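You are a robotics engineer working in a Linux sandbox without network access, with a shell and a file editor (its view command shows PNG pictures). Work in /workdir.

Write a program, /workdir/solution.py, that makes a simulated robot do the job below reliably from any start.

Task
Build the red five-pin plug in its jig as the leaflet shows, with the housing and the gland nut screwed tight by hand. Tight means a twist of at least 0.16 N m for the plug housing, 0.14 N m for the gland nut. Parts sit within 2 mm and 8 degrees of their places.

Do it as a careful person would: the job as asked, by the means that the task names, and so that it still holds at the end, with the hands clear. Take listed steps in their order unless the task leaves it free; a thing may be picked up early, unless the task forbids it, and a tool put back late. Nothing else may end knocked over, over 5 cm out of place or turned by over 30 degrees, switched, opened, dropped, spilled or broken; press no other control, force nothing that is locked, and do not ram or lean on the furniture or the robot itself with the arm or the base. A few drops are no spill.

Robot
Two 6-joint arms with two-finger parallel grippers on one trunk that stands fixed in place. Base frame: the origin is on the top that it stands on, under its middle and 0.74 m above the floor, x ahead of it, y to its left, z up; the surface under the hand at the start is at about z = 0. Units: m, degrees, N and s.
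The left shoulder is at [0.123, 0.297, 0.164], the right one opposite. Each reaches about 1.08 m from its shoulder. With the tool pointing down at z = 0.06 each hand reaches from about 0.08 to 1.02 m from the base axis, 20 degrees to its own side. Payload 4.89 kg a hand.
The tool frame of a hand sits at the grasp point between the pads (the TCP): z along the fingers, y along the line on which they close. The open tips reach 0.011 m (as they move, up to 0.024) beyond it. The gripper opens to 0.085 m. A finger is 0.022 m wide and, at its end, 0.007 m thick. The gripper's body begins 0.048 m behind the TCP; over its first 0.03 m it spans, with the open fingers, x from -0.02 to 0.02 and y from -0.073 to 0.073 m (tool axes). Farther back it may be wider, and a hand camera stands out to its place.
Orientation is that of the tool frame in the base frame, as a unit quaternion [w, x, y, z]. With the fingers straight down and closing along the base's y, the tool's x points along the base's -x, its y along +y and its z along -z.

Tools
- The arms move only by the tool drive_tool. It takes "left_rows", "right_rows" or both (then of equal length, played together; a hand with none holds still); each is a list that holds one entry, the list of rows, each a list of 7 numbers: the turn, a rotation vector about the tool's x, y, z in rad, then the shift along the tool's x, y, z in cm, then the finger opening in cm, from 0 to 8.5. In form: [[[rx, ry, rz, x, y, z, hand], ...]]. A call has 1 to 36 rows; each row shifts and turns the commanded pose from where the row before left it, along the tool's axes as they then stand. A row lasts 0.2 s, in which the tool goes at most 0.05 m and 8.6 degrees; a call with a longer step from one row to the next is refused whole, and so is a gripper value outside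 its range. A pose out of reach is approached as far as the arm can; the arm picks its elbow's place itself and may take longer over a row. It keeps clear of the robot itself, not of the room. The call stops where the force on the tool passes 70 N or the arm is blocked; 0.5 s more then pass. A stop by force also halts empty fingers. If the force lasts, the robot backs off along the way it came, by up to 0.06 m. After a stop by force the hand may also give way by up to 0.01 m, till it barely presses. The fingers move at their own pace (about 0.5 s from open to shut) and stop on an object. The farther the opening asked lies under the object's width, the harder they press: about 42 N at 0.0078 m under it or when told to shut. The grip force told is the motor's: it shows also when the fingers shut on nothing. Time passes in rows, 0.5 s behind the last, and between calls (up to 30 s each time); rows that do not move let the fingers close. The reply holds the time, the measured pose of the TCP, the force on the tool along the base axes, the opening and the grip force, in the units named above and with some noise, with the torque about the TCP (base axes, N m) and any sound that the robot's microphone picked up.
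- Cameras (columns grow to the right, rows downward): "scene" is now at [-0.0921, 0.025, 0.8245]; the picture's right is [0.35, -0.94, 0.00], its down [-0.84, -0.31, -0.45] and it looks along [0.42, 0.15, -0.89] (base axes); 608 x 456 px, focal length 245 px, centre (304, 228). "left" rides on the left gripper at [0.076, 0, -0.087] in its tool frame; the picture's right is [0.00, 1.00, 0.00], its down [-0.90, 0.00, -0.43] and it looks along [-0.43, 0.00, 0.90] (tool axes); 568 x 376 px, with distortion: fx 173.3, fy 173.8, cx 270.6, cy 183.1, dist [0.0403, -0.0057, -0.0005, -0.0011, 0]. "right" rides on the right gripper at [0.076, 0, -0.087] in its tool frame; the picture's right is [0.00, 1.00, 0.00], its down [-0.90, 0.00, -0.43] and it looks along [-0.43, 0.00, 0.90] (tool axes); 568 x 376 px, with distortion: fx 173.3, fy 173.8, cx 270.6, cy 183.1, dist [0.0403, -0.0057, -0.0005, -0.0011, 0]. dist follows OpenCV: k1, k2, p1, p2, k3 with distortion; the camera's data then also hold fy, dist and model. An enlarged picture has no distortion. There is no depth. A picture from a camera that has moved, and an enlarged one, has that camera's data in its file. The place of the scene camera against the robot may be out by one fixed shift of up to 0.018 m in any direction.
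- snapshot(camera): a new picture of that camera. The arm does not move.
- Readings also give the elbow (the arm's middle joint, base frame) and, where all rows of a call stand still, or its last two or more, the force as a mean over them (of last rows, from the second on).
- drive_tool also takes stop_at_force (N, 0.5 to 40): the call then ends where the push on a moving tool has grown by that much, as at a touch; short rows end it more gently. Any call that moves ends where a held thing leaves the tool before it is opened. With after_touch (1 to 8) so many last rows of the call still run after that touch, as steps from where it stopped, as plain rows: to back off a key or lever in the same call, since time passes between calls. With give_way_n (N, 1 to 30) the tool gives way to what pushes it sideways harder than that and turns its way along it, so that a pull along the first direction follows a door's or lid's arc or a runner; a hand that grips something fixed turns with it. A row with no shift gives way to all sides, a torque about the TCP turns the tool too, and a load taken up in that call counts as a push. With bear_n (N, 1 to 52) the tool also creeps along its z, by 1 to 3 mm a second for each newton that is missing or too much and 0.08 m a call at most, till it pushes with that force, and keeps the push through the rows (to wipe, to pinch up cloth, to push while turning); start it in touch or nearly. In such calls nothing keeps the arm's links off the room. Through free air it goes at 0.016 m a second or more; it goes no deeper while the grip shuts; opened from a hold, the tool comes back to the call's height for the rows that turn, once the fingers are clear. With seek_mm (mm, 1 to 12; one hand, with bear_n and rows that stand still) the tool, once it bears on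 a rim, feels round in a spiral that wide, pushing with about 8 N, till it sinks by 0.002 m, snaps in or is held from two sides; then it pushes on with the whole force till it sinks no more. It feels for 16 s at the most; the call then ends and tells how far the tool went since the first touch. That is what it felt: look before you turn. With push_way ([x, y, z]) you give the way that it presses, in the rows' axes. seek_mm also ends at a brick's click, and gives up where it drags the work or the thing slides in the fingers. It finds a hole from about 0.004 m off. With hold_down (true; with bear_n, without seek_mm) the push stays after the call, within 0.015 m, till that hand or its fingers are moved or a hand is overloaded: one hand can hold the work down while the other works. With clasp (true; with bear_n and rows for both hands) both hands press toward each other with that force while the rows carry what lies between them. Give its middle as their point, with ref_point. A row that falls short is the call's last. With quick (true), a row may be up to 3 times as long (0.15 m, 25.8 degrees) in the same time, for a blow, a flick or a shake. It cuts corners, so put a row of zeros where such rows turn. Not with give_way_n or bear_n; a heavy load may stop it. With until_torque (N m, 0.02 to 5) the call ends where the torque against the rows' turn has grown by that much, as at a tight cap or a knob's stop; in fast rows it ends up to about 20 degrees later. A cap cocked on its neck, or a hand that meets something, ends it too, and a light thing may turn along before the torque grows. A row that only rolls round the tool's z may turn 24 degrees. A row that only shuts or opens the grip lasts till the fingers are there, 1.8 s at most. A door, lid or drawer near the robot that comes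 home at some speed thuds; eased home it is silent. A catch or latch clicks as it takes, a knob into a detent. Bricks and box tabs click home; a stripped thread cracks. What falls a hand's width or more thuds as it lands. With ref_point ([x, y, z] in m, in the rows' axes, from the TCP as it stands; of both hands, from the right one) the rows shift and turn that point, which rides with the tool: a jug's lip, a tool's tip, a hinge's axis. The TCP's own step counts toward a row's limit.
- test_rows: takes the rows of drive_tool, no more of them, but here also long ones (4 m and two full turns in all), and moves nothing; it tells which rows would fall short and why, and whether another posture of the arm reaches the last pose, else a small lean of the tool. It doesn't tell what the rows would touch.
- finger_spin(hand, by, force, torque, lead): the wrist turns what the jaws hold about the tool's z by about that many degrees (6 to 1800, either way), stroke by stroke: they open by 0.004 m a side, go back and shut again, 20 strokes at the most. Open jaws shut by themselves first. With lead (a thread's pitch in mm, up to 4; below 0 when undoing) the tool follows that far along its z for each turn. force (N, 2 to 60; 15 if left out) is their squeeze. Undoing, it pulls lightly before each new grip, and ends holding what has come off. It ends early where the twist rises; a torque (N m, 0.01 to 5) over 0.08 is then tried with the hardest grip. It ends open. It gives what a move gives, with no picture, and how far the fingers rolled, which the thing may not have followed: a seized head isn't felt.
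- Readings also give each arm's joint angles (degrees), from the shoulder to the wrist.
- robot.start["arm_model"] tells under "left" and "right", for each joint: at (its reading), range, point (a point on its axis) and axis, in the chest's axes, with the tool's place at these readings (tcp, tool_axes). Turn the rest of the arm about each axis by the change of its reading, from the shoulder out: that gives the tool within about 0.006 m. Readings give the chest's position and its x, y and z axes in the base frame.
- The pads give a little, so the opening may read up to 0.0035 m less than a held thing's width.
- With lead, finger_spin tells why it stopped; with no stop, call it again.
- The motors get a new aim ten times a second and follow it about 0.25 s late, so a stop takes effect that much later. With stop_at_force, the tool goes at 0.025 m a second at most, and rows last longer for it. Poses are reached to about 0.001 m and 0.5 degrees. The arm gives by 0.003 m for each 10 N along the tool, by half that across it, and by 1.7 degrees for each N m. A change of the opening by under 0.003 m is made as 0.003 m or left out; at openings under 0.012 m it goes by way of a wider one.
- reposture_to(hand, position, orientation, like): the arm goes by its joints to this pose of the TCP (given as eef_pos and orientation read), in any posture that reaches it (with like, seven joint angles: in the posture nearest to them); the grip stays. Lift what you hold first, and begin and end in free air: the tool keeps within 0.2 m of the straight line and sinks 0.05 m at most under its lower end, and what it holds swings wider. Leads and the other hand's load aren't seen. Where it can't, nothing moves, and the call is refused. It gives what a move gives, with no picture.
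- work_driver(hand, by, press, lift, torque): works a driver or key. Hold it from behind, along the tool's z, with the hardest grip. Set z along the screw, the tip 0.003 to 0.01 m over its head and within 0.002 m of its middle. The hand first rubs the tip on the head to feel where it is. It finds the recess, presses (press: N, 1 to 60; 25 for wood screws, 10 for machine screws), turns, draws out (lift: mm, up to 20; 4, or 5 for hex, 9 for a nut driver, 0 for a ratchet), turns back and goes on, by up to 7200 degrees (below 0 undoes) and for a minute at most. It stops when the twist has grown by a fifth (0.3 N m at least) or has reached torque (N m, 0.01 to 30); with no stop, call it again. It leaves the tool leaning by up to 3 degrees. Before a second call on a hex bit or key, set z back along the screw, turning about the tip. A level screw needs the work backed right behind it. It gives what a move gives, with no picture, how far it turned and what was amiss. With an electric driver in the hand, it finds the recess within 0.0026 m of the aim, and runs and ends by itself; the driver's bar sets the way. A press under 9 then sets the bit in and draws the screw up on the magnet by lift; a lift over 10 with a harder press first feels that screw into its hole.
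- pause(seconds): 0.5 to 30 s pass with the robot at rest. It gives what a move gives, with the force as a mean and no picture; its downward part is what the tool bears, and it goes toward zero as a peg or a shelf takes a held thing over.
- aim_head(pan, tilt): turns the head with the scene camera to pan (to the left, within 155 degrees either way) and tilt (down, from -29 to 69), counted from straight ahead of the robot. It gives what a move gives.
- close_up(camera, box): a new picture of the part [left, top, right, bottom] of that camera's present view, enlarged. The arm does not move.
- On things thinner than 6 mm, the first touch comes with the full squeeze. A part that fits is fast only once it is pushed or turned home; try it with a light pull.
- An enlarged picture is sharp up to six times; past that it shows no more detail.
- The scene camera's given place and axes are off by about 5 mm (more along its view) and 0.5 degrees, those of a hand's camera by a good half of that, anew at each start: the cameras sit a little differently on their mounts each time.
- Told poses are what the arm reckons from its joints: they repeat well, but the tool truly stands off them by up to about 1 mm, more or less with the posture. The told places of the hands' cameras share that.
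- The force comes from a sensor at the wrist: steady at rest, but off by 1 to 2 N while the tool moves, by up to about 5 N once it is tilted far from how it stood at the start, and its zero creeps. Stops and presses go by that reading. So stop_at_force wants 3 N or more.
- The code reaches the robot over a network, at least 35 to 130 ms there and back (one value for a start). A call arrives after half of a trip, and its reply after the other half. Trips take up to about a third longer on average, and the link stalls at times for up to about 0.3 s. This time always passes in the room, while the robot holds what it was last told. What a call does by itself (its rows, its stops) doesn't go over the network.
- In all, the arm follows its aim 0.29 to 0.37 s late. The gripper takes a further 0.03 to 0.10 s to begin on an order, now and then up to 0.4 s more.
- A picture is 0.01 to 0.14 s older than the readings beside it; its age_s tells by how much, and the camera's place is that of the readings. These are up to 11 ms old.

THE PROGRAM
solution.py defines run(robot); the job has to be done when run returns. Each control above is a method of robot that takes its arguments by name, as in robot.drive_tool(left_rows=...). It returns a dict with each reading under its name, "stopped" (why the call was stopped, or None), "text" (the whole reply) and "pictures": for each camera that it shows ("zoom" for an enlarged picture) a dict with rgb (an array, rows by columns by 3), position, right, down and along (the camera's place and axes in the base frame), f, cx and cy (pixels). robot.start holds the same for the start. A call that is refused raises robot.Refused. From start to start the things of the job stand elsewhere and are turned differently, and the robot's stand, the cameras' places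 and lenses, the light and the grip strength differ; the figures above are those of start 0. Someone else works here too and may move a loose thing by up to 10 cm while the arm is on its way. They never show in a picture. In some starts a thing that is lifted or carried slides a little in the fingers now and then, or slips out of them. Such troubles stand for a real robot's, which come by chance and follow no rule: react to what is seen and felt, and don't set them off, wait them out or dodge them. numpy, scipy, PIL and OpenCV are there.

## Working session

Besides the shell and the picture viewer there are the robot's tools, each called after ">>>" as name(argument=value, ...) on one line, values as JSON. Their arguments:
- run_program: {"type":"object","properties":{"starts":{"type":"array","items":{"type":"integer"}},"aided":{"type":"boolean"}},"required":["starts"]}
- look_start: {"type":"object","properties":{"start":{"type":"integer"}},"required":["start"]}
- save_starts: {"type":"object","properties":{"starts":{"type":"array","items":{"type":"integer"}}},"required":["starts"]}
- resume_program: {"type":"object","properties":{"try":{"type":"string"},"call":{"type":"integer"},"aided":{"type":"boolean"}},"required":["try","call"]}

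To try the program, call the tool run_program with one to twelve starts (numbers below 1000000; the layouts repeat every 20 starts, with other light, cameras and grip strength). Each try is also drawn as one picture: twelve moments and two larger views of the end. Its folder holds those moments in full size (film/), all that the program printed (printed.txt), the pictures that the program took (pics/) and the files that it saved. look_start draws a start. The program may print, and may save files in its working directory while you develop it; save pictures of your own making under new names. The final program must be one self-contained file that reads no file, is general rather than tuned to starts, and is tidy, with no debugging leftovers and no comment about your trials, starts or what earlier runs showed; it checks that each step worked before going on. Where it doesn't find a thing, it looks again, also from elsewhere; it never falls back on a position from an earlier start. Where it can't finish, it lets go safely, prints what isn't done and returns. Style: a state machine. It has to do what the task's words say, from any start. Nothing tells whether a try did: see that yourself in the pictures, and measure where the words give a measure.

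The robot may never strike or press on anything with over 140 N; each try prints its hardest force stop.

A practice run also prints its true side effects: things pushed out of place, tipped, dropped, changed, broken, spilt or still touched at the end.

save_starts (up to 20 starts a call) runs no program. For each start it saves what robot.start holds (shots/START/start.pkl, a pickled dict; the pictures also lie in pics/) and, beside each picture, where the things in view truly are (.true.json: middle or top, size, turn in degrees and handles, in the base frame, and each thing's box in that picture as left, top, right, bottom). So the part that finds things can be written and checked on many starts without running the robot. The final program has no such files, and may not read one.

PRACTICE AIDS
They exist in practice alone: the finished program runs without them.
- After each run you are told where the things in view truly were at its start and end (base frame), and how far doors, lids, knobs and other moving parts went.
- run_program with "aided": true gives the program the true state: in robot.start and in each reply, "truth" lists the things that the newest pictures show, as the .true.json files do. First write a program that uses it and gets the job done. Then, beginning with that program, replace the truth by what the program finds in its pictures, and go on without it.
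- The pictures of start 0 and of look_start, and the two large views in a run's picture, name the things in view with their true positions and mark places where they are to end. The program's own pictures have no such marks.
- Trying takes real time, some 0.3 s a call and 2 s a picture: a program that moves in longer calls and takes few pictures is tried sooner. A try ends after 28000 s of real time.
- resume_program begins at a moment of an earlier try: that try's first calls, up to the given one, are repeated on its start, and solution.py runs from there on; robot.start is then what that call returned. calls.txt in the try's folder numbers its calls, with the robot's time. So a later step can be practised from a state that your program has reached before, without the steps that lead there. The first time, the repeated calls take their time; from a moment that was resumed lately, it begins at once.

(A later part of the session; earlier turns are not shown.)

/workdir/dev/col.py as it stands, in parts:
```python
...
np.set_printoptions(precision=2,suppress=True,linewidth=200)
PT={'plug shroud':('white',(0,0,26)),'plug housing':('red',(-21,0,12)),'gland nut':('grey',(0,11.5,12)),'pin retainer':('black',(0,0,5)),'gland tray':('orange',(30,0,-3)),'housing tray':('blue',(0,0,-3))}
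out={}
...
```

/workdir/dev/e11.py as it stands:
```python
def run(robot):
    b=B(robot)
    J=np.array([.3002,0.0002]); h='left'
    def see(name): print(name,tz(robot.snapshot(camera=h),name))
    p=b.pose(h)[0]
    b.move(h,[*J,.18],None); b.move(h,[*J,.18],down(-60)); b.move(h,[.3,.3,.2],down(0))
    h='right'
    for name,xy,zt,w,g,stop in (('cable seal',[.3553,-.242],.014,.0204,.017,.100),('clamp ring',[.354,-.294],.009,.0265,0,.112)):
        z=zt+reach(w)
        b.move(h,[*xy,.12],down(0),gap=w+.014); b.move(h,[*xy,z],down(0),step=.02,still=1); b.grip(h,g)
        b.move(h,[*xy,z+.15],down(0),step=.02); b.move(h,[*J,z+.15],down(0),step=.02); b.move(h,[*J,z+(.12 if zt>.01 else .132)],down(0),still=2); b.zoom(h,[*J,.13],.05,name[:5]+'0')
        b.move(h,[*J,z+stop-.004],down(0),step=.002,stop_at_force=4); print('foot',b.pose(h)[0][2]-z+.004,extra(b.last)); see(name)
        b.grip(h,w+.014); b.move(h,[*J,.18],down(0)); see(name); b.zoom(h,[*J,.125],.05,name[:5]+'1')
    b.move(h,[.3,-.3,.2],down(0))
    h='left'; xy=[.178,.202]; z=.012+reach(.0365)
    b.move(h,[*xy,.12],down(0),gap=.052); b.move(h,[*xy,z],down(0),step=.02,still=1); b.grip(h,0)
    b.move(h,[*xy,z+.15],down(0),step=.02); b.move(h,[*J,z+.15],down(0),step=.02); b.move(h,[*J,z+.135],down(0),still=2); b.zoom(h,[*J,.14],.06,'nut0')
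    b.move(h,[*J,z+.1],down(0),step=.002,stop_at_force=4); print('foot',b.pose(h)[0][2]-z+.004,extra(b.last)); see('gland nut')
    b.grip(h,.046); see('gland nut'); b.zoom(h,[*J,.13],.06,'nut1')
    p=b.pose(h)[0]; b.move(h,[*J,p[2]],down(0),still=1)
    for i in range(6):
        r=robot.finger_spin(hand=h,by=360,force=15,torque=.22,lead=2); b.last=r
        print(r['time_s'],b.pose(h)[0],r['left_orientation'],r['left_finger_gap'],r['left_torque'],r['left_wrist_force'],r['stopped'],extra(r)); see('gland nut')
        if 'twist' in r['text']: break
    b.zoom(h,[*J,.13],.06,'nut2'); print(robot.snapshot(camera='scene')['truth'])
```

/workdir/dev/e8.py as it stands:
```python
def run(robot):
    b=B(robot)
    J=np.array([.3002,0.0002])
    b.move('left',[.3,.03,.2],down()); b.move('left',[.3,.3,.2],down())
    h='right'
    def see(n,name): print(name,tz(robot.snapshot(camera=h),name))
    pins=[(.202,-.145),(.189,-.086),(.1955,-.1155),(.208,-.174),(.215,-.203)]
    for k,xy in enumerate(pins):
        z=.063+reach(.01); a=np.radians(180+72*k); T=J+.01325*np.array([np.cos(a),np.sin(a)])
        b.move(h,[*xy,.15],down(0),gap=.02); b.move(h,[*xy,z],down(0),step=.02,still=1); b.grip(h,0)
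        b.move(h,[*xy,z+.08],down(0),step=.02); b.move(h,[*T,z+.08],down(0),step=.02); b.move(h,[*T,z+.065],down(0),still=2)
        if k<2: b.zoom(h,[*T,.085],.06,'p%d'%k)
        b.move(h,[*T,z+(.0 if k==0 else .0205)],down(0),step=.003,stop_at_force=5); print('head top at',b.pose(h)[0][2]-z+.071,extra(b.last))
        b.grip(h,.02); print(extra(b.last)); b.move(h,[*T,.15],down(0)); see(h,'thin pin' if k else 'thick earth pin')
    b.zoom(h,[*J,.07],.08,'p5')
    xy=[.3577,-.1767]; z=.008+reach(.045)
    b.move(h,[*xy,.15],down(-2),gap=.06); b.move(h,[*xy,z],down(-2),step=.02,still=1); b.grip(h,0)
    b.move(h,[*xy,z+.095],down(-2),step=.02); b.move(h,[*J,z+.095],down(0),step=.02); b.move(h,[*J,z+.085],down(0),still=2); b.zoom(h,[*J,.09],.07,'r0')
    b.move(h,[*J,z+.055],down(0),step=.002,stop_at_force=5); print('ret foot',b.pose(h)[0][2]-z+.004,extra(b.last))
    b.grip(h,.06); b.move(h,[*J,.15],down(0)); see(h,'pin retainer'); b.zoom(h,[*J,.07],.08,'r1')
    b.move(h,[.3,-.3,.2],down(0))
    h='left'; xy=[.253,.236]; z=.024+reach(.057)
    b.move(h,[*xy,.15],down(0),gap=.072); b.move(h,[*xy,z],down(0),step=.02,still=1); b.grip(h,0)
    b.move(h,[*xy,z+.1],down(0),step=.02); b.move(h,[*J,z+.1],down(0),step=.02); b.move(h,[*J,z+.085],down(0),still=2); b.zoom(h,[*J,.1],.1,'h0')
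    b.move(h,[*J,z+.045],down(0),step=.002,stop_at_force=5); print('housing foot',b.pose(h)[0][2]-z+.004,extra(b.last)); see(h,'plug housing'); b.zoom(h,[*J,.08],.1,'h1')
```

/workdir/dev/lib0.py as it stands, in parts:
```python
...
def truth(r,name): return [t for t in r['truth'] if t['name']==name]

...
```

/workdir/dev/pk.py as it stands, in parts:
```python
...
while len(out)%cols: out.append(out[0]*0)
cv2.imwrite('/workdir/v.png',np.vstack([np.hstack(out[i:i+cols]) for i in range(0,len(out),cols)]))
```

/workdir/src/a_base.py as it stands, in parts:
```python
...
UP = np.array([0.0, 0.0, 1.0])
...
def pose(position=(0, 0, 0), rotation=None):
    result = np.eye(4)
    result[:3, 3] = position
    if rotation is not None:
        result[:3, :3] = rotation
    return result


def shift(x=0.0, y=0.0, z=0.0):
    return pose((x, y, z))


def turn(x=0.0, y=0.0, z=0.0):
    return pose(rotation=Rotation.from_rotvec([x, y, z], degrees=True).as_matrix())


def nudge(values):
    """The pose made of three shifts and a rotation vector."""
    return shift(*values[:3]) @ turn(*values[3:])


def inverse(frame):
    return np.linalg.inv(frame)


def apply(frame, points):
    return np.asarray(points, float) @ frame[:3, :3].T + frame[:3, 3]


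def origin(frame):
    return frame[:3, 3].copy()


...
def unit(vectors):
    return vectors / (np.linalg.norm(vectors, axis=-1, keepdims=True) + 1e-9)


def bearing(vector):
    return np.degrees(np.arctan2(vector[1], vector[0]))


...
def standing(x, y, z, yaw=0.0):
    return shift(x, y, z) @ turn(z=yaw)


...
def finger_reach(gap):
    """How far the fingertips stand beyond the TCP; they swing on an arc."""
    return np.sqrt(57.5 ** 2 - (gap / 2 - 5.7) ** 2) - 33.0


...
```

```bash
cd /workdir/src; cat > b_shapes.py <<'E'
# ---------------------------------------------------------------- shapes

NOTHING, MAT, BLUE, ORANGE, RED, BRASS, DARK, LIGHT = range(8)
HOLE_CIRCLE = 13.25
HOLE_SPOTS = HOLE_CIRCLE * np.array([[np.cos(a), np.sin(a)] for a in np.radians(72.0 * np.arange(5))])


def circle(radius, height, count=48, middle=(0.0, 0.0)):
    """Points on a level circle, and the tangents there."""
    angles = np.linspace(0, 2 * np.pi, count, endpoint=False)
    outward = np.c_[np.cos(angles), np.sin(angles), np.zeros(count)]
    return radius * outward + [*middle, height], np.cross(UP, outward)


def line(start, end, spacing=1.5):
    """Points on a straight line, and the tangents there."""
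    start, end = np.asarray(start, float), np.asarray(end, float)
    count = max(2, int(np.linalg.norm(end - start) / spacing))
    shares = (np.arange(count)[:, None] + 0.5) / count
    return start + shares * (end - start), np.tile(unit(end - start), (count, 1))


class Shape:
    """A turned part: its outside and its bore as (radius, height) from the foot up.

    `holes` are the radii of the five pin holes, `lines` further straight edges,
    and `top` is (height, colour) where the upper end has a colour of its own.
    """

    def __init__(self, name, colour, outside, bore=(), holes=(), lines=(), top=None):
        self.name, self.colour, self.top = name, colour, top
        self.outside, self.bore = np.array(outside, float), np.array(bore, float).reshape(-1, 2)
        self.holes = list(zip(HOLE_SPOTS, holes))
        self.radius, self.height = self.outside.max(axis=0)
        self.keyed = bool(holes or lines)
        rims = [(r, z, (0, 0)) for r, z in (*self.outside, *self.bore)]
        for middle, radius in self.holes:
            rims += [(radius, self.height - 0.7, middle), (radius + 0.7, self.height, middle), (radius, 0.7, middle)]
        spacing = np.clip(self.radius / 12, 0.8, 2.5)
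        edges = [circle(r, z, int(max(16, 2 * np.pi * r / spacing)), middle) for r, z, middle in rims]
        edges += [line(*ends) for ends in lines]
        self.points, self.tangents = (np.vstack(column) for column in zip(*edges))
        self.ids = np.concatenate([np.full(len(e[0]), i) for i, e in enumerate(edges)])
        self.rims = rims

    def contains(self, points, skin=0.25):
        x, y, z = np.moveaxis(points, -1, 0)
        distance = np.hypot(x, y)
        inside = (z > skin) & (z < self.height - skin)
        for level in (z - skin, z + skin):
            inside &= distance < np.interp(level, self.outside[:, 1], self.outside[:, 0]) - skin / 2
            if len(self.bore):
                inside &= distance > np.interp(level, self.bore[:, 1], self.bore[:, 0]) + skin / 2
        for middle, radius in self.holes:
            inside &= np.hypot(x - middle[0], y - middle[1]) > radius + skin + np.maximum(0, z - self.height + 0.7)
        return inside

    def edges(self, eye):
        """Points and tangents of all edges, with the outlines of the walls as seen from `eye`."""
        edges = [(self.points, self.tangents)]
        for (r0, z0), (r1, z1) in zip(self.outside, self.outside[1:]):
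            if z1 - z0 < 4:
                continue
            cosine = (r0 + (r1 - r0) / (z1 - z0) * (eye[2] - z0)) / max(np.hypot(*eye[:2]), 1e-6)
            if abs(cosine) < 0.95:
                for angle in np.radians(bearing(eye)) + np.array([-1, 1]) * np.arccos(cosine):
                    c, s = np.cos(angle), np.sin(angle)
                    edges.append(line((r0 * c, r0 * s, z0), (r1 * c, r1 * s, z1), 2.0))
        return (np.vstack(column) for column in zip(*edges))

    def sections(self):
        """Convex pieces as (points, colour), from the foot up."""
        for (r0, z0), (r1, z1) in zip(self.outside, self.outside[1:]):
            colour = self.top[1] if self.top and z0 >= self.top[0] else self.colour
            yield np.vstack([circle(r0, z0, 20)[0], circle(r1, z1, 20)[0]]), colour

    def openings(self):
        """For each through hole, the circles that one has to look through."""
        if len(self.bore):
            yield [circle(r, z, 20)[0] for r, z in self.bore]
        for middle, radius in self.holes:
            yield [circle(radius, z, 12, middle)[0] for z in (0, self.height)]


class Jig(Shape):
    """The jig; its frame is that of the shroud seated in it."""

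    PLATE = 50.0
    FLOOR = 12.0
    SLOT = 4.0

    def __init__(self):
        self.corners = self.PLATE * np.array([[1, 1, 0], [-1, 1, 0], [-1, -1, 0], [1, -1, 0]])
        sides = [(0.95 * a + 0.05 * b, 0.05 * a + 0.95 * b) for a, b in zip(self.corners, np.roll(self.corners, 1, 0))]
        slot = [((29.5, y, z), (37, y, z)) for y in (-self.SLOT, self.SLOT) for z in (0, 13.4)]
        super().__init__("jig", LIGHT, [(37.9, 0), (37.9, 13.4)], [(28.5, 0), (28.5, 13.4)], lines=sides + slot)
        x, y = self.points[:, :2].T
        keep = (x < 0) | (x > 40) | (np.abs(y) > self.SLOT - 0.1)
        self.points, self.tangents, self.ids = self.points[keep], self.tangents[keep], self.ids[keep]

    def contains(self, points, skin=0.25):
        return super().contains(points, skin) & ((points[..., 0] < 0) | (np.abs(points[..., 1]) > self.SLOT + skin))

    def sections(self):
        yield self.corners, LIGHT

    def openings(self):
        return []


def pin(name, head, shaft, bore):
    return Shape(name, BRASS, [(shaft - 1.0, 0), (shaft, 2), (shaft, 49), (head, 49), (head, 65.8), (head - 1.2, 67)],
                 [(0, 56), (bore, 56), (bore, 67)])


LABEL = [((x, -4.5, 53), (x, 4.5, 53)) for x in (19.0, 22.0)]
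JIG = Jig()
SHROUD = Shape("shroud", RED, [(28, 0), (28, 37), (24.6, 37), (24.6, 53)],
               holes=(3.95, 2.95, 2.95, 2.95, 2.95), lines=LABEL, top=(37, LIGHT))
GASKET = Shape("gasket", DARK, [(28.4, 0), (28.4, 6)], [(24.6, 0), (24.6, 6)])
EARTH_PIN = pin("earth pin", 5.5, 3.5, 3.4)
THIN_PIN = pin("thin pin", 4.3, 2.5, 2.3)
RETAINER = Shape("retainer", DARK, [(22.5, 0), (22.5, 11)], holes=(6.25, 5.2, 5.2, 5.2, 5.2))
HOUSING = Shape("housing", RED, [(28.5, 0), (28.5, 32.5), (17.3, 52), (17, 55.5), (13.7, 55.5), (13.7, 63)],
                [(25, 0), (25, 30), (7, 52), (7, 54), (10.8, 54), (10.8, 63)])
SEAL = Shape("cable seal", DARK, [(10.2, 0), (10.2, 18)], [(6.8, 0), (5.5, 1.3), (5.5, 16.7), (6.8, 18)])
RING = Shape("clamp ring", LIGHT, [(13.2, 0), (13.2, 12)], [(10.7, 0), (10.7, 12)])
NUT = Shape("gland nut", LIGHT, [(18.3, 0), (18.3, 22.5), (16, 25)], [(14.2, 0), (14.2, 21), (7, 21), (7, 25)])


E
cat > c_vision.py <<'E'
# ---------------------------------------------------------------- vision

CAMERA = shift(76.0, 0.0, -86.3) @ turn(y=-25.46) @ turn(z=90.0)


class View:
    """An undistorted picture of a hand camera, with the hand's pose when it was taken."""

    def __init__(self, picture, tcp, gap, mount):
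        self.rgb = cv2.GaussianBlur(picture["rgb"].astype(np.float32), (0, 0), 0.8)
        self.size = np.array(self.rgb.shape[1::-1])
        self.focal = picture["f"]
        self.middle = np.array([picture["cx"], picture["cy"]]) - 0.5
        axes = np.array([picture["right"], picture["down"], picture["along"]]).T
        self.tool = pose(tcp, Rotation.from_matrix(axes @ CAMERA[:3, :3].T).as_matrix())
        self.gap = gap
        self.colours = self.name_colours()
        self.set_mount(mount)

    def set_mount(self, mount):
        self.camera = self.tool @ CAMERA @ nudge(mount)
        self.eye = origin(self.camera)

    def name_colours(self):
        red, green, blue = np.moveaxis(np.log(self.rgb + 4), -1, 0)
        warm, cool, level = red - green, blue - green, np.log(self.rgb.max(axis=2) + 4)
        colours = np.select(
            [(warm > 0.5) & (cool > -0.2), warm > 0.42, (warm > -0.12) & (cool < -0.36),
             cool > 0.24, warm < -0.2], [RED, ORANGE, BRASS, BLUE, MAT], NOTHING).astype(np.uint8)
        gain = np.array([0, 0, 0.45, 0.7, 0.42, 0.7])
        plain = colours == NOTHING
        mat_level = np.median((level - gain[colours])[~plain]) if not plain.all() else np.log(110)
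        colours[plain] = np.where(level[plain] < mat_level - 0.15, DARK, LIGHT)
        colours[level < mat_level - 1.0] = DARK
        return colours

    def project(self, points):
        local = (points - self.eye) @ self.camera[:3, :3]
        return self.focal * local[..., :2] / np.maximum(local[..., 2:], 1.0) + self.middle

    def ray(self, pixels):
        pixels = (np.asarray(pixels, float) - self.middle) / self.focal
        return np.concatenate([pixels, np.ones_like(pixels[..., :1])], axis=-1) @ self.camera[:3, :3].T

    def on_level(self, pixels, height):
        ray = self.ray(pixels)
        return self.eye + ray * (height - self.eye[2]) / np.minimum(ray[..., 2:], -1e-3)

    def scale(self, point):
        """Pixels per mm at a point."""
        return self.focal / max((point - self.eye) @ self.camera[:3, 2], 1.0)

    def hand_contains(self, points):
        x, y, z = np.moveaxis(apply(inverse(self.tool), points), -1, 0)
        back = finger_reach(self.gap) - z
        aside = np.abs(y) - self.gap / 2
        finger = (back > -1) & (np.abs(x) < 12) & (aside > -0.3) & (aside < np.where(back < 14, 9, 17))
        linkage = (back > 34) & (np.abs(x) < 20) & (aside > -0.3) & (np.abs(y) < 76)
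        return finger | linkage | ((z < -46) & (np.abs(x) < 36) & (np.abs(y) < 76))

    def sees(self, points, blockers):
        """Which points lie in the picture, hidden neither by the hand nor by (shape, pose) blockers."""
        pixels = self.project(points)
        seen = ((pixels > 2) & (pixels < self.size - 3)).all(axis=1)
        steps = np.r_[np.arange(0.5, 6, 0.7), np.arange(6, 80, 2.0)]
        rays = points[:, None] + steps[:, None] * unit(self.eye - points)[:, None]
        for shape, frame in blockers:
            seen &= ~shape.contains(apply(inverse(frame), rays)).any(axis=1)
        near = self.eye + np.arange(50, 170, 2.0)[:, None] * unit(points - self.eye)[:, None]
        before = np.arange(50, 170, 2.0) < np.linalg.norm(points - self.eye, axis=1)[:, None]
        return seen & ~(self.hand_contains(near) & before).any(axis=1)


class Edges:
    """The picture's edges that lie near the edges of a shape, searched across these."""

    def __init__(self, view, shape, frame, reach, blockers=()):
        points, tangents = shape.edges(apply(inverse(frame), view.eye))
        world = apply(frame, points)
        seen = view.sees(world, [(shape, frame), *blockers])
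        self.seen = seen
        self.view, self.points, self.scale = view, points[seen], view.scale(world.mean(axis=0))
        self.pixels = view.project(world[seen])
        along = unit(view.project(apply(frame, self.points + 0.05 * tangents[seen])) - self.pixels)
        self.across = along[:, ::-1] * [1, -1]
        self.offsets = self.strengths = np.zeros((0, 5))
        if seen.any():
            self.find_peaks(along, reach * self.scale + 3)

    def find_peaks(self, along, reach):
        steps = np.arange(-np.ceil(reach), np.ceil(reach) + 0.1, 0.5)
        profile = 0
        for aside in (-1.2, 0, 1.2):
            grid = (self.pixels + aside * along)[:, None] + steps[:, None] * self.across[:, None]
            profile += cv2.remap(self.view.rgb, grid.astype(np.float32), None, cv2.INTER_CUBIC,
                                 borderMode=cv2.BORDER_REPLICATE) / 3
        slope = np.linalg.norm(profile[:, 3:] - profile[:, :-3], axis=2) / 1.5
        before, here, after = slope[:, :-2], slope[:, 1:-1], slope[:, 2:]
        peaks = np.where((here >= before) & (here > after), here, 0)
        offsets = steps[1:-4] + 0.75 + 0.25 * (before - after) / np.minimum(before - 2 * here + after, -1e-6)
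        best = np.argsort(-peaks, axis=1)[:, :5]
        peaks = np.take_along_axis(peaks, best, 1)
        self.offsets = np.where(peaks > 0, np.take_along_axis(offsets, best, 1), 1e3)
        self.strengths = peaks ** 2 / (peaks ** 2 + 25)

    def moved(self, frame):
        """How far, in pixels, each edge point goes across its edge with the shape in `frame`."""
        return ((self.view.project(apply(frame, self.points)) - self.pixels) * self.across).sum(axis=1)

    def match(self, moved, slack):
        """For each point, the best edge near it: how well it fits and where it lies."""
        width = max(0.8, slack * self.scale)
        fit = self.strengths * np.exp(-0.5 * ((moved[..., None] - self.offsets) / width) ** 2)
        if moved.ndim > 1:
            return fit.max(axis=-1), None
        rows, best = np.arange(len(moved)), fit.argmax(axis=1)
        return fit[rows, best], self.offsets[rows, best]


def fit_pose(views, shape, frame, freedom, blockers=(), pivot=None, tries=1500):
    """Fits a shape's edges to pictures. Returns its pose and the share of its edges found.

    `freedom` tells how far it may shift along and turn about the axes of `pivot`, which
    are the base's axes at the shape's middle unless given.
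    """
    freedom = np.asarray(freedom, float)
    pivot = shift(*apply(frame, UP * shape.height / 2)) if pivot is None else pivot
    rest, free = inverse(pivot) @ frame, np.flatnonzero(freedom)
    basis = np.eye(6)[free] * freedom
    random = np.random.default_rng(0)
    values, support = np.zeros(len(free)), 0.0

    def placed(values):
        return pivot @ nudge(values @ basis) @ rest

    arm = np.linalg.norm(apply(rest, shape.points), axis=1).mean()
    span = np.linalg.norm(freedom[:3]) + np.radians(np.linalg.norm(freedom[3:])) * arm
    for share in (1.0, 0.35, 0.12, 0.0):
        found = [Edges(view, shape, placed(values), min(share * span, 8) + 0.5, blockers) for view in views]
        found = [edges for edges in found if len(edges.points) > 8]
        if not found:
            return frame, 0.0
        slopes = [np.array([edges.moved(placed(values + 0.01 * axis)) for axis in np.eye(len(free))]) * 100
                  for edges in found]
        slack = np.clip(share * span / 8, 0.15, 0.7)
        change = np.zeros(len(free))
        if share:
            trials = random.uniform(-share, share, (tries, len(free))) * random.uniform(0.3, 1, (tries, 1)) ** 0.5
            trials[0] = 0
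            scores = 0
            for edges, slope in zip(found, slopes):
                some = random.permutation(len(edges.points))[:250]
                width = max(0.8, slack * edges.scale)
                apart = ((trials @ slope[:, some])[..., None] - edges.offsets[some]) / width
                scores += (edges.strengths[some] / (1 + apart ** 2)).max(axis=-1).sum(axis=1)
            change = trials[np.argmax(scores)]
        for _ in range(5):
            normal, pull = np.eye(len(free)) * 4.0, -4.0 * values
            for edges, slope in zip(found, slopes):
                weights, offsets = edges.match(change @ slope, slack)
                weights = weights / max(1.0, 0.25 * edges.scale) ** 2
                normal += (slope * weights) @ slope.T
                pull += (slope * weights) @ offsets
            change = np.linalg.solve(normal, pull)
        values = values + change
        support = np.concatenate([edges.match(change @ slope, 0.2)[0] for edges, slope in zip(found, slopes)]).mean()
    return placed(values), float(support)


def paint(view, shape, frame):
    """The colours that a shape would show in a picture."""
    image = np.zeros(view.size[::-1], np.uint8)

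    def fill(target, points, value):
        corners = np.clip(view.project(apply(frame, points)), -2000, 2000)
        cv2.fillConvexPoly(target, cv2.convexHull(np.round(corners * 8).astype(np.int32)), value, shift=3)
        return target

    sections = list(shape.sections())
    for points, colour in sections if apply(inverse(frame), view.eye)[2] > shape.height / 2 else sections[::-1]:
        fill(image, points, colour)
    for rims in shape.openings():
        image[np.min([fill(np.zeros_like(image), rim, 1) for rim in rims], axis=0) > 0] = NOTHING
    return image


def match_colours(view, shape, frame, reach=0):
    """How well the colours in and around a shape's outline fit, at best within `reach` pixels; and where."""
    image = paint(view, shape, frame)
    band = int(np.clip(np.ceil(2.5 * view.scale(origin(frame))), 3, 15))
    left, top, width, height = cv2.boundingRect(image)
    if min(width, height) < 3:
        return 0.0, np.zeros(2)
    pad = band + reach
    image = np.pad(image[top:top + height, left:left + width], band)
    seen = np.pad(view.colours, pad)[top:top + height + 2 * pad, left:left + width + 2 * pad]
    body = (image > 0).astype(np.uint8)
    around = (cv2.dilate(body, np.ones((2 * band + 1,) * 2)) - cv2.dilate(body, np.ones((3, 3)))).astype(np.float32)
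    score = 0
    for colour in set(np.unique(image)) - {NOTHING}:
        weights = (image == colour) / body.sum() - around / around.sum()
        score += cv2.matchTemplate((seen == colour).astype(np.float32), weights.astype(np.float32), cv2.TM_CCORR)
    _, best, _, place = cv2.minMaxLoc(score)
    return best, np.array(place) - reach


def spot(view, shape, rest, least=0.4, cell=64):
    """Places where a shape shows in a picture, resting as `rest` does at the base's origin: (score, pose)."""
    middle = apply(rest, UP * shape.height / 2)
    found = []
    for row in range(0, view.size[1], cell):
        for column in range(0, view.size[0], cell):
            patch = view.colours[row:row + cell, column:column + cell]
            if np.isin(patch, [shape.colour, shape.top[1] if shape.top else shape.colour]).sum() < 12:
                continue
            pixel = np.array([column, row]) + np.array(patch.shape[::-1]) / 2
            for reach in (cell // 2 + 4, 4):
                score, offset = match_colours(view, shape, shift(*(view.on_level(pixel, middle[2]) - middle)) @ rest, reach)
                pixel = pixel + offset
                if score < 0.7 * least:
                    break
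            if score >= least:
                found.append((score, shift(*(view.on_level(pixel, middle[2]) - middle)) @ rest))
    return distinct(found, shape.radius)


def distinct(found, apart):
    """The best of (score, pose) findings that lie close together, best first."""
    kept = []
    for score, frame in sorted(found, key=lambda finding: -finding[0]):
        if all(np.linalg.norm(origin(frame)[:2] - origin(other)[:2]) > apart for _, other in kept):
            kept.append((score, frame))
    return kept


E
cat > ../dev/off.py <<'E'
import sys,glob,pickle,time,os
for n in ('a_base','b_shapes','c_vision'): exec(open(f'/workdir/src/{n}.py').read())
np.set_printoptions(precision=2,suppress=True,linewidth=200)
NAMES={'plug shroud':SHROUD,'plug housing':HOUSING,'gland nut':NUT,'pin retainer':RETAINER,'gasket':GASKET,'cable seal':SEAL,'clamp ring':RING,'thick earth pin':EARTH_PIN,'thin pin':THIN_PIN}
def load(f,mount=None,gap=85):
    d=pickle.load(open(f,'rb'))
    if 'picture' in d: v=View(d['picture'],d['tcp'],d['gap'],d.get('mount',np.zeros(6)) if mount is None else mount); v.raw=d['picture']['rgb']
    else: v=View(d,d['tcp']*1000,gap,np.zeros(6) if mount is None else mount); v.raw=d['rgb']
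    v.d=d; return v
PAL=np.array([[0,0,0],[0,120,0],[0,0,255],[255,128,0],[200,0,0],[255,255,0],[40,40,40],[255,255,255]],np.uint8)
def show(v,items=(),sc=1.5,txt='',crop=None):
    im=cv2.resize(v.raw,None,fx=sc,fy=sc,interpolation=cv2.INTER_CUBIC)
    for sh,fr in items:
        e=Edges(v,sh,fr,.5)
        if not len(e.points): continue
        w=e.match(np.zeros(len(e.points)),.2)[0]
        for u,q in zip((e.pixels+.5)*sc-.5,w): cv2.circle(im,(int(u[0]*16),int(u[1]*16)),13,(0,255,255) if q>.4 else (255,0,255),-1,cv2.LINE_AA,4)
    cv2.putText(im,txt,(4,14),0,.45,(255,255,0),1); return im
def sheet(ims,cols,name='/workdir/v.png'):
    H=max(i.shape[0] for i in ims)+2; W=max(i.shape[1] for i in ims)+2
    ims=[np.pad(i,((0,H-i.shape[0]),(0,W-i.shape[1]),(0,0))) for i in ims]
    while len(ims)%cols: ims.append(ims[0]*0)
    cv2.imwrite(name,np.vstack([np.hstack(ims[i:i+cols]) for i in range(0,len(ims),cols)])[:,:,::-1])
E
cat > ../dev/t1.py <<'E'
exec(open('/workdir/dev/off.py').read())
a=np.radians(25.46); print(CAMERA[:3,:3].T-np.array([[0,1,0],[-np.cos(a),0,-np.sin(a)],[-np.sin(a),0,np.cos(a)]]))
ims=[]
for f in ['014_start13/v002','015_start17/v001','015_start12/v003','014_start4/v000','003_start2/pin0','003_start2/ring0']:
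    v=load(f'/workdir/runs/{f}.pkl'); ims+=[v.raw,PAL[v.colours]]
sheet(ims,3 if 0 else 4)
E
python3 ../dev/t1.py
```

```text
[[ 0. -0.  0.]
 [ 0.  0.  0.]
 [ 0.  0. -0.]]
```

View /workdir/v.png

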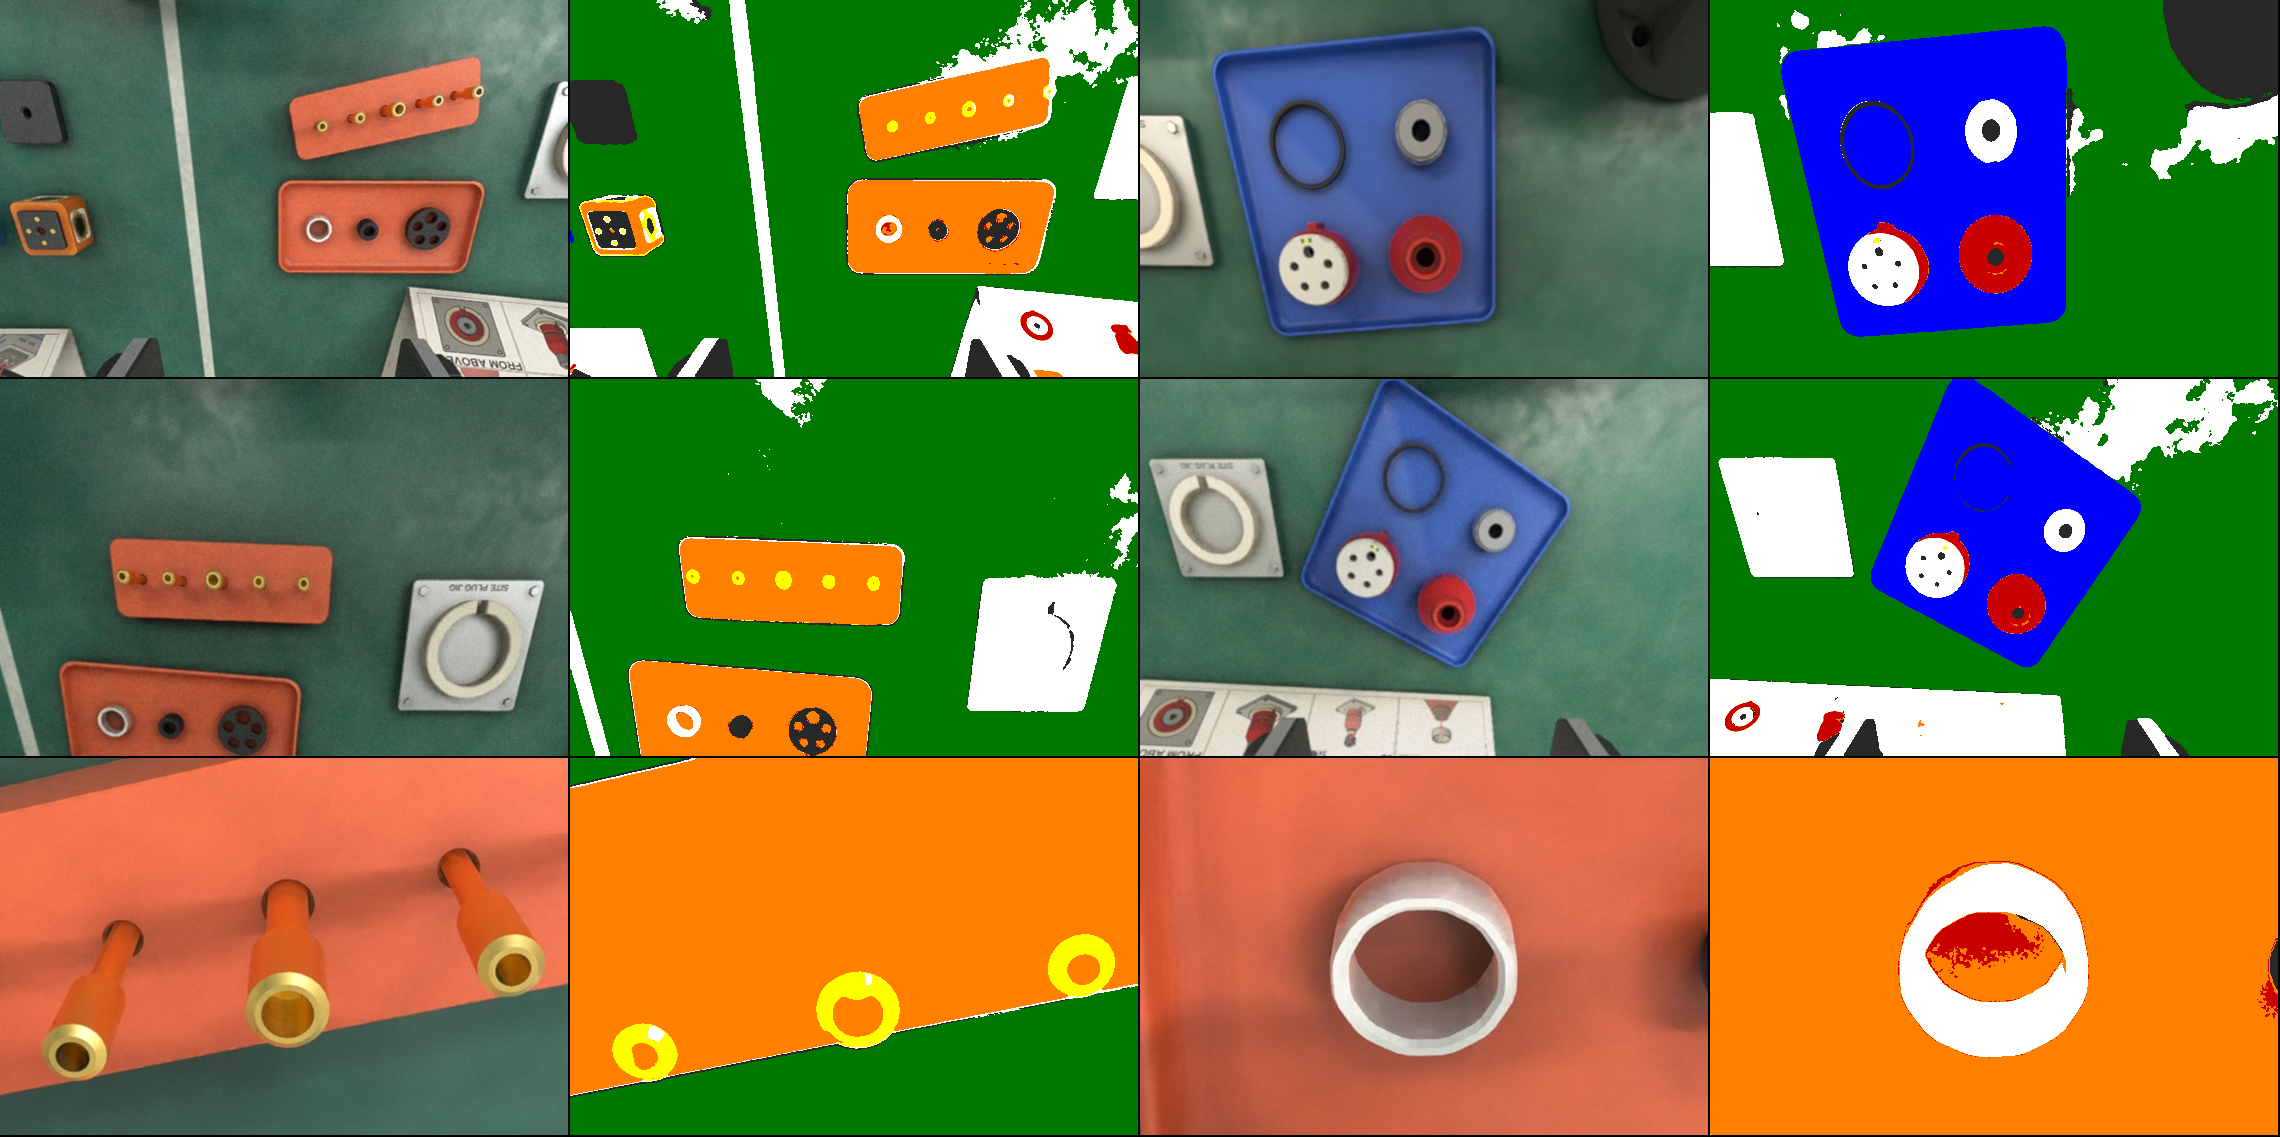

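```bash
cd /workdir; python3 - <<'E'
s=open('src/c_vision.py').read()
s=s.replace("""        colours[level < mat_level - 1.0] = DARK
""","""        colours[plain & (warm < -0.11) & (cool < 0.03) & (abs(level - mat_level - 0.2) < 0.35)] = MAT
        colours[(level < mat_level - 1.0) | (colours == BLUE) & (level < mat_level - 0.05) & (cool < 0.48)] = DARK
""")
open('src/c_vision.py','w').write(s)
s=open('src/b_shapes.py').read()
s=s.replace('''RETAINER = ''','''PIN_TOP = Shape("pin", BRASS, [(4.4, 0), (4.4, 1)])
RETAINER = ''')
open('src/b_shapes.py','w').write(s)
E
cat > dev/t2.py <<'E'
exec(open('/workdir/dev/off.py').read())
R={}
for d in sorted(glob.glob('/workdir/runs/01[45]_start*')):
    T=list(pickle.load(open(d+'/truth.pkl','rb')).values())
    for f in sorted(glob.glob(d+'/v*.pkl')):
        v=load(f)
        for sh in (JIG,SHROUD,GASKET,PIN_TOP,RETAINER,HOUSING,SEAL,RING,NUT):
            z={JIG:12,PIN_TOP:70}.get(sh,4); t0=time.time()
            F=spot(v,sh,standing(0,0,z,180),.3); R.setdefault((sh.name,'t'),[]).append(time.time()-t0)
            tr=[np.array(t['centre'][:2])*1000 for t in T if NAMES.get(t['name']) is sh or sh is PIN_TOP and t['name'].endswith('pin')]
            if sh is JIG: tr=[np.round(origin(fr)[:2]/50)*50 for s,fr in F if s>.6]
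            for p in tr:
                u=v.project(np.r_[p,z]+circle(sh.radius*1.4,sh.height/2)[0])
                if (u>0).all() and (u<v.size).all():
                    m=[(s,np.linalg.norm(origin(fr)[:2]-p)) for s,fr in F if np.linalg.norm(origin(fr)[:2]-p)<12]
                    R.setdefault((sh.name,'hit'),[]).append((*(m[0] if m else (0,0)),f[14:]))
            for s,fr in F:
                if all(np.linalg.norm(origin(fr)[:2]-p)>12 for p in tr): R.setdefault((sh.name,'false'),[]).append((round(s,2),origin(fr)[:2].round().tolist(),f[14:-4]))
for (n,k),v in sorted(R.items()):
    if k=='t': print(n,'time %.2f'%np.mean(v))
    if k=='hit': a=np.array([x[:2] for x in v]); print(n,len(a),'score',np.percentile(a[:,0],[0,10,50]),'err',np.percentile(a[:,1],[50,100]),min(v)[2])
    if k=='false': print(n,'false',len(v),sorted(v)[::-1][:4])
E
time python3 dev/t2.py
```

```text
cable seal false 557 [(0.83, [521.0, 87.0], '014_start3/v003'), (0.8, [517.0, -261.0], '014_start3/v003'), (0.8, [516.0, 99.0], '014_start15/v003'), (0.8, [516.0, -475.0], '014_start15/v002')]
cable seal 52 score [0.51 0.58 0.66] err [3.81 9.  ] 014_start4/v003.pkl
cable seal time 0.09
clamp ring false 499 [(0.9, [525.0, -78.0], '015_start10/v002'), (0.86, [539.0, -61.0], '014_start0/v001'), (0.83, [527.0, -74.0], '015_start10/v006'), (0.82, [431.0, -599.0], '014_start0/v002')]
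clamp ring 42 score [0.79 0.87 0.94] err [3.64 6.83] 014_start4/v002.pkl
clamp ring time 0.11
gasket false 10 [(0.67, [550.0, 121.0], '014_start15/v001'), (0.39, [289.0, -207.0], '015_start8/v002'), (0.36, [180.0, -541.0], '014_start3/v002'), (0.32, [293.0, -199.0], '015_start8/v006')]
gasket 36 score [0.65 0.7  0.86] err [3.4  6.44] 014_start5/v001.pkl
gasket time 0.15
gland nut false 912 [(0.78, [330.0, 212.0], '015_start14/v006'), (0.78, [321.0, 211.0], '015_start14/v002'), (0.75, [334.0, 242.0], '015_start8/v003'), (0.73, [330.0, 374.0], '014_start0/v001')]
gland nut 20 score [0.74 0.75 0.92] err [ 3.38 10.57] 014_start1/v001.pkl
gland nut time 0.17
housing false 29 [(0.53, [325.0, 198.0], '014_start16/v003'), (0.5, [304.0, 198.0], '015_start14/v002'), (0.5, [210.0, 160.0], '014_start13/v003'), (0.49, [312.0, 198.0], '015_start14/v006')]
housing 32 score [0.83 0.85 0.89] err [4.17 7.92] 014_start11/v001.pkl
housing time 0.08
jig false 345 [(0.84, [540.0, 181.0], '014_start0/v000'), (0.82, [539.0, -183.0], '014_start16/v003'), (0.82, [522.0, 121.0], '015_start10/v000'), (0.81, [482.0, -616.0], '014_start17/v002')]
jig 25 score [0.61 0.64 0.75] err [3.78 8.33] 014_start4/v001.pkl
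jig time 0.33
pin false 33 [(0.66, [266.0, -529.0], '014_start15/v002'), (0.64, [476.0, 171.0], '014_start17/v000'), (0.59, [366.0, -324.0], '014_start0/v003'), (0.53, [340.0, -520.0], '014_start18/v002')]
pin 144 score [0.   0.   0.71] err [2.75 8.25] 014_start1/v002.pkl
pin time 0.01
retainer false 239 [(0.74, [225.0, -547.0], '014_start4/v002'), (0.73, [282.0, -563.0], '014_start17/v002'), (0.72, [288.0, -565.0], '014_start3/v002'), (0.71, [276.0, -550.0], '014_start5/v002')]
retainer 62 score [0.33 0.63 0.75] err [4.12 9.07] 014_start4/v003.pkl
retainer time 0.19
shroud false 301 [(0.61, [258.0, 245.0], '015_start7/v007'), (0.61, [243.0, 235.0], '015_start17/v007'), (0.6, [309.0, 255.0], '015_start6/v003'), (0.6, [238.0, 233.0], '015_start17/v003')]
shroud 47 score [0.65 0.76 0.82] err [ 5.22 11.05] 014_start18/v003.pkl
shroud time 0.55
real	3m12.689s
user	3m12.296s
sys	0m0.462s
```

```bash
cd /workdir; cat >> src/c_vision.py <<'E'
def calibrate(views, jig):
    """Finds how a camera sits on its mount from pictures of the jig. Returns mount, jig and the misfit."""
    frames = [fit_pose([view], JIG, fit_pose([view], JIG, jig, [8, 8, 0, 0, 0, 3])[0], [2, 2, 4, 0, 0, 1])[0]
              for view in views]
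    values = np.zeros(10)

    def jig_at(values):
        return shift(*values[6:9]) @ jig @ turn(z=values[9])

    def misfits(values):
        result = []
        for view, edges, (weights, offsets) in zip(views, found, matches):
            view.set_mount(values[:6])
            result.append(((edges.moved(jig_at(values)) - offsets) / edges.scale)[weights > 0.3])
        return np.concatenate([*result, values[:3] * 0.05, values[3:6] * 0.3, values[8:9]])

    for slack in (0.4, 0.3, 0.2):
        found = [Edges(view, JIG, frame, 1.0) for view, frame in zip(views, frames)]
        matches = [edges.match(np.zeros(len(edges.points)), slack) for edges in found]
        values = least_squares(misfits, values, loss="soft_l1", f_scale=0.1).x
        misfit = np.median(np.abs(misfits(values)))
        frames = [jig_at(values)] * len(views)
    return values[:6], frames[0], misfit


E
cat > dev/t3.py <<'E'
exec(open('/workdir/dev/off.py').read())
M={}
for h in('left','right'):
    V=[load(f'/workdir/runs/004_start2/cal_{h}{k}.pkl') for k in range(10)]
    t=time.time(); m,j,e=calibrate(V,standing(302,-3,12,181)); print(h,m,origin(j),bearing(j[:3,0]),e,time.time()-t); M[h]=m
    for sub in ([0,1,3,5],[0,3,4,5,6],[0,1,3,5,8,9]):
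        W=[V[k] for k in sub]; [v.set_mount(np.zeros(6)) for v in W]; m2,j2,e=calibrate(W,standing(302,-3,12,181)); print('   ',sub,m2,origin(j2),bearing(j2[:3,0]),e)
    [v.set_mount(m) for v in V]
pickle.dump(M,open('/workdir/dev/m2.pkl','wb'))
sheet([show(V[k],[(JIG,j)]) for k in (0,3,8,9)],2)
E
python3 dev/t3.py
```

```text
left [ 1.17 -0.19 -0.69 -0.37  0.14  0.1 ] [300.22  -0.05  13.91] -179.85802897115306 0.14427817681019936 7.171699047088623
    [0, 1, 3, 5] [-0.02 -0.51  1.26 -0.27  0.46  0.39] [299.96  -0.17  12.  ] 179.93068366737148 0.07827996223186959
    [0, 3, 4, 5, 6] [ 0.49 -1.99  0.48 -0.64  0.26  0.41] [300.21  -0.21  12.01] 179.85938300135578 0.11061538298507931
    [0, 1, 3, 5, 8, 9] [ 0.28  0.81 -0.89 -0.21  0.36  0.29] [300.    -0.22  14.55] 179.99792746199333 0.09027041221523152
right [ 1.02 -3.96  2.51 -1.28 -0.45 -0.02] [300.78   0.03  15.04] -179.73396996399396 0.13552205422818858 5.768016338348389
    [0, 1, 3, 5] [ 4.32 -0.68  0.93  0.6  -1.72  2.14] [300.81  -0.71  12.  ] 177.71182579759113 0.10959578266073955
    [0, 3, 4, 5, 6] [-1.67 -6.12  2.6  -1.21  0.24  0.79] [300.99  -0.97  12.01] 179.8175866718808 0.12472198357028053
    [0, 1, 3, 5, 8, 9] [ 1.17 -0.62  0.17 -0.14 -0.67  1.  ] [300.53  -0.79  16.18] 178.8693913645803 0.09113124272657006
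```

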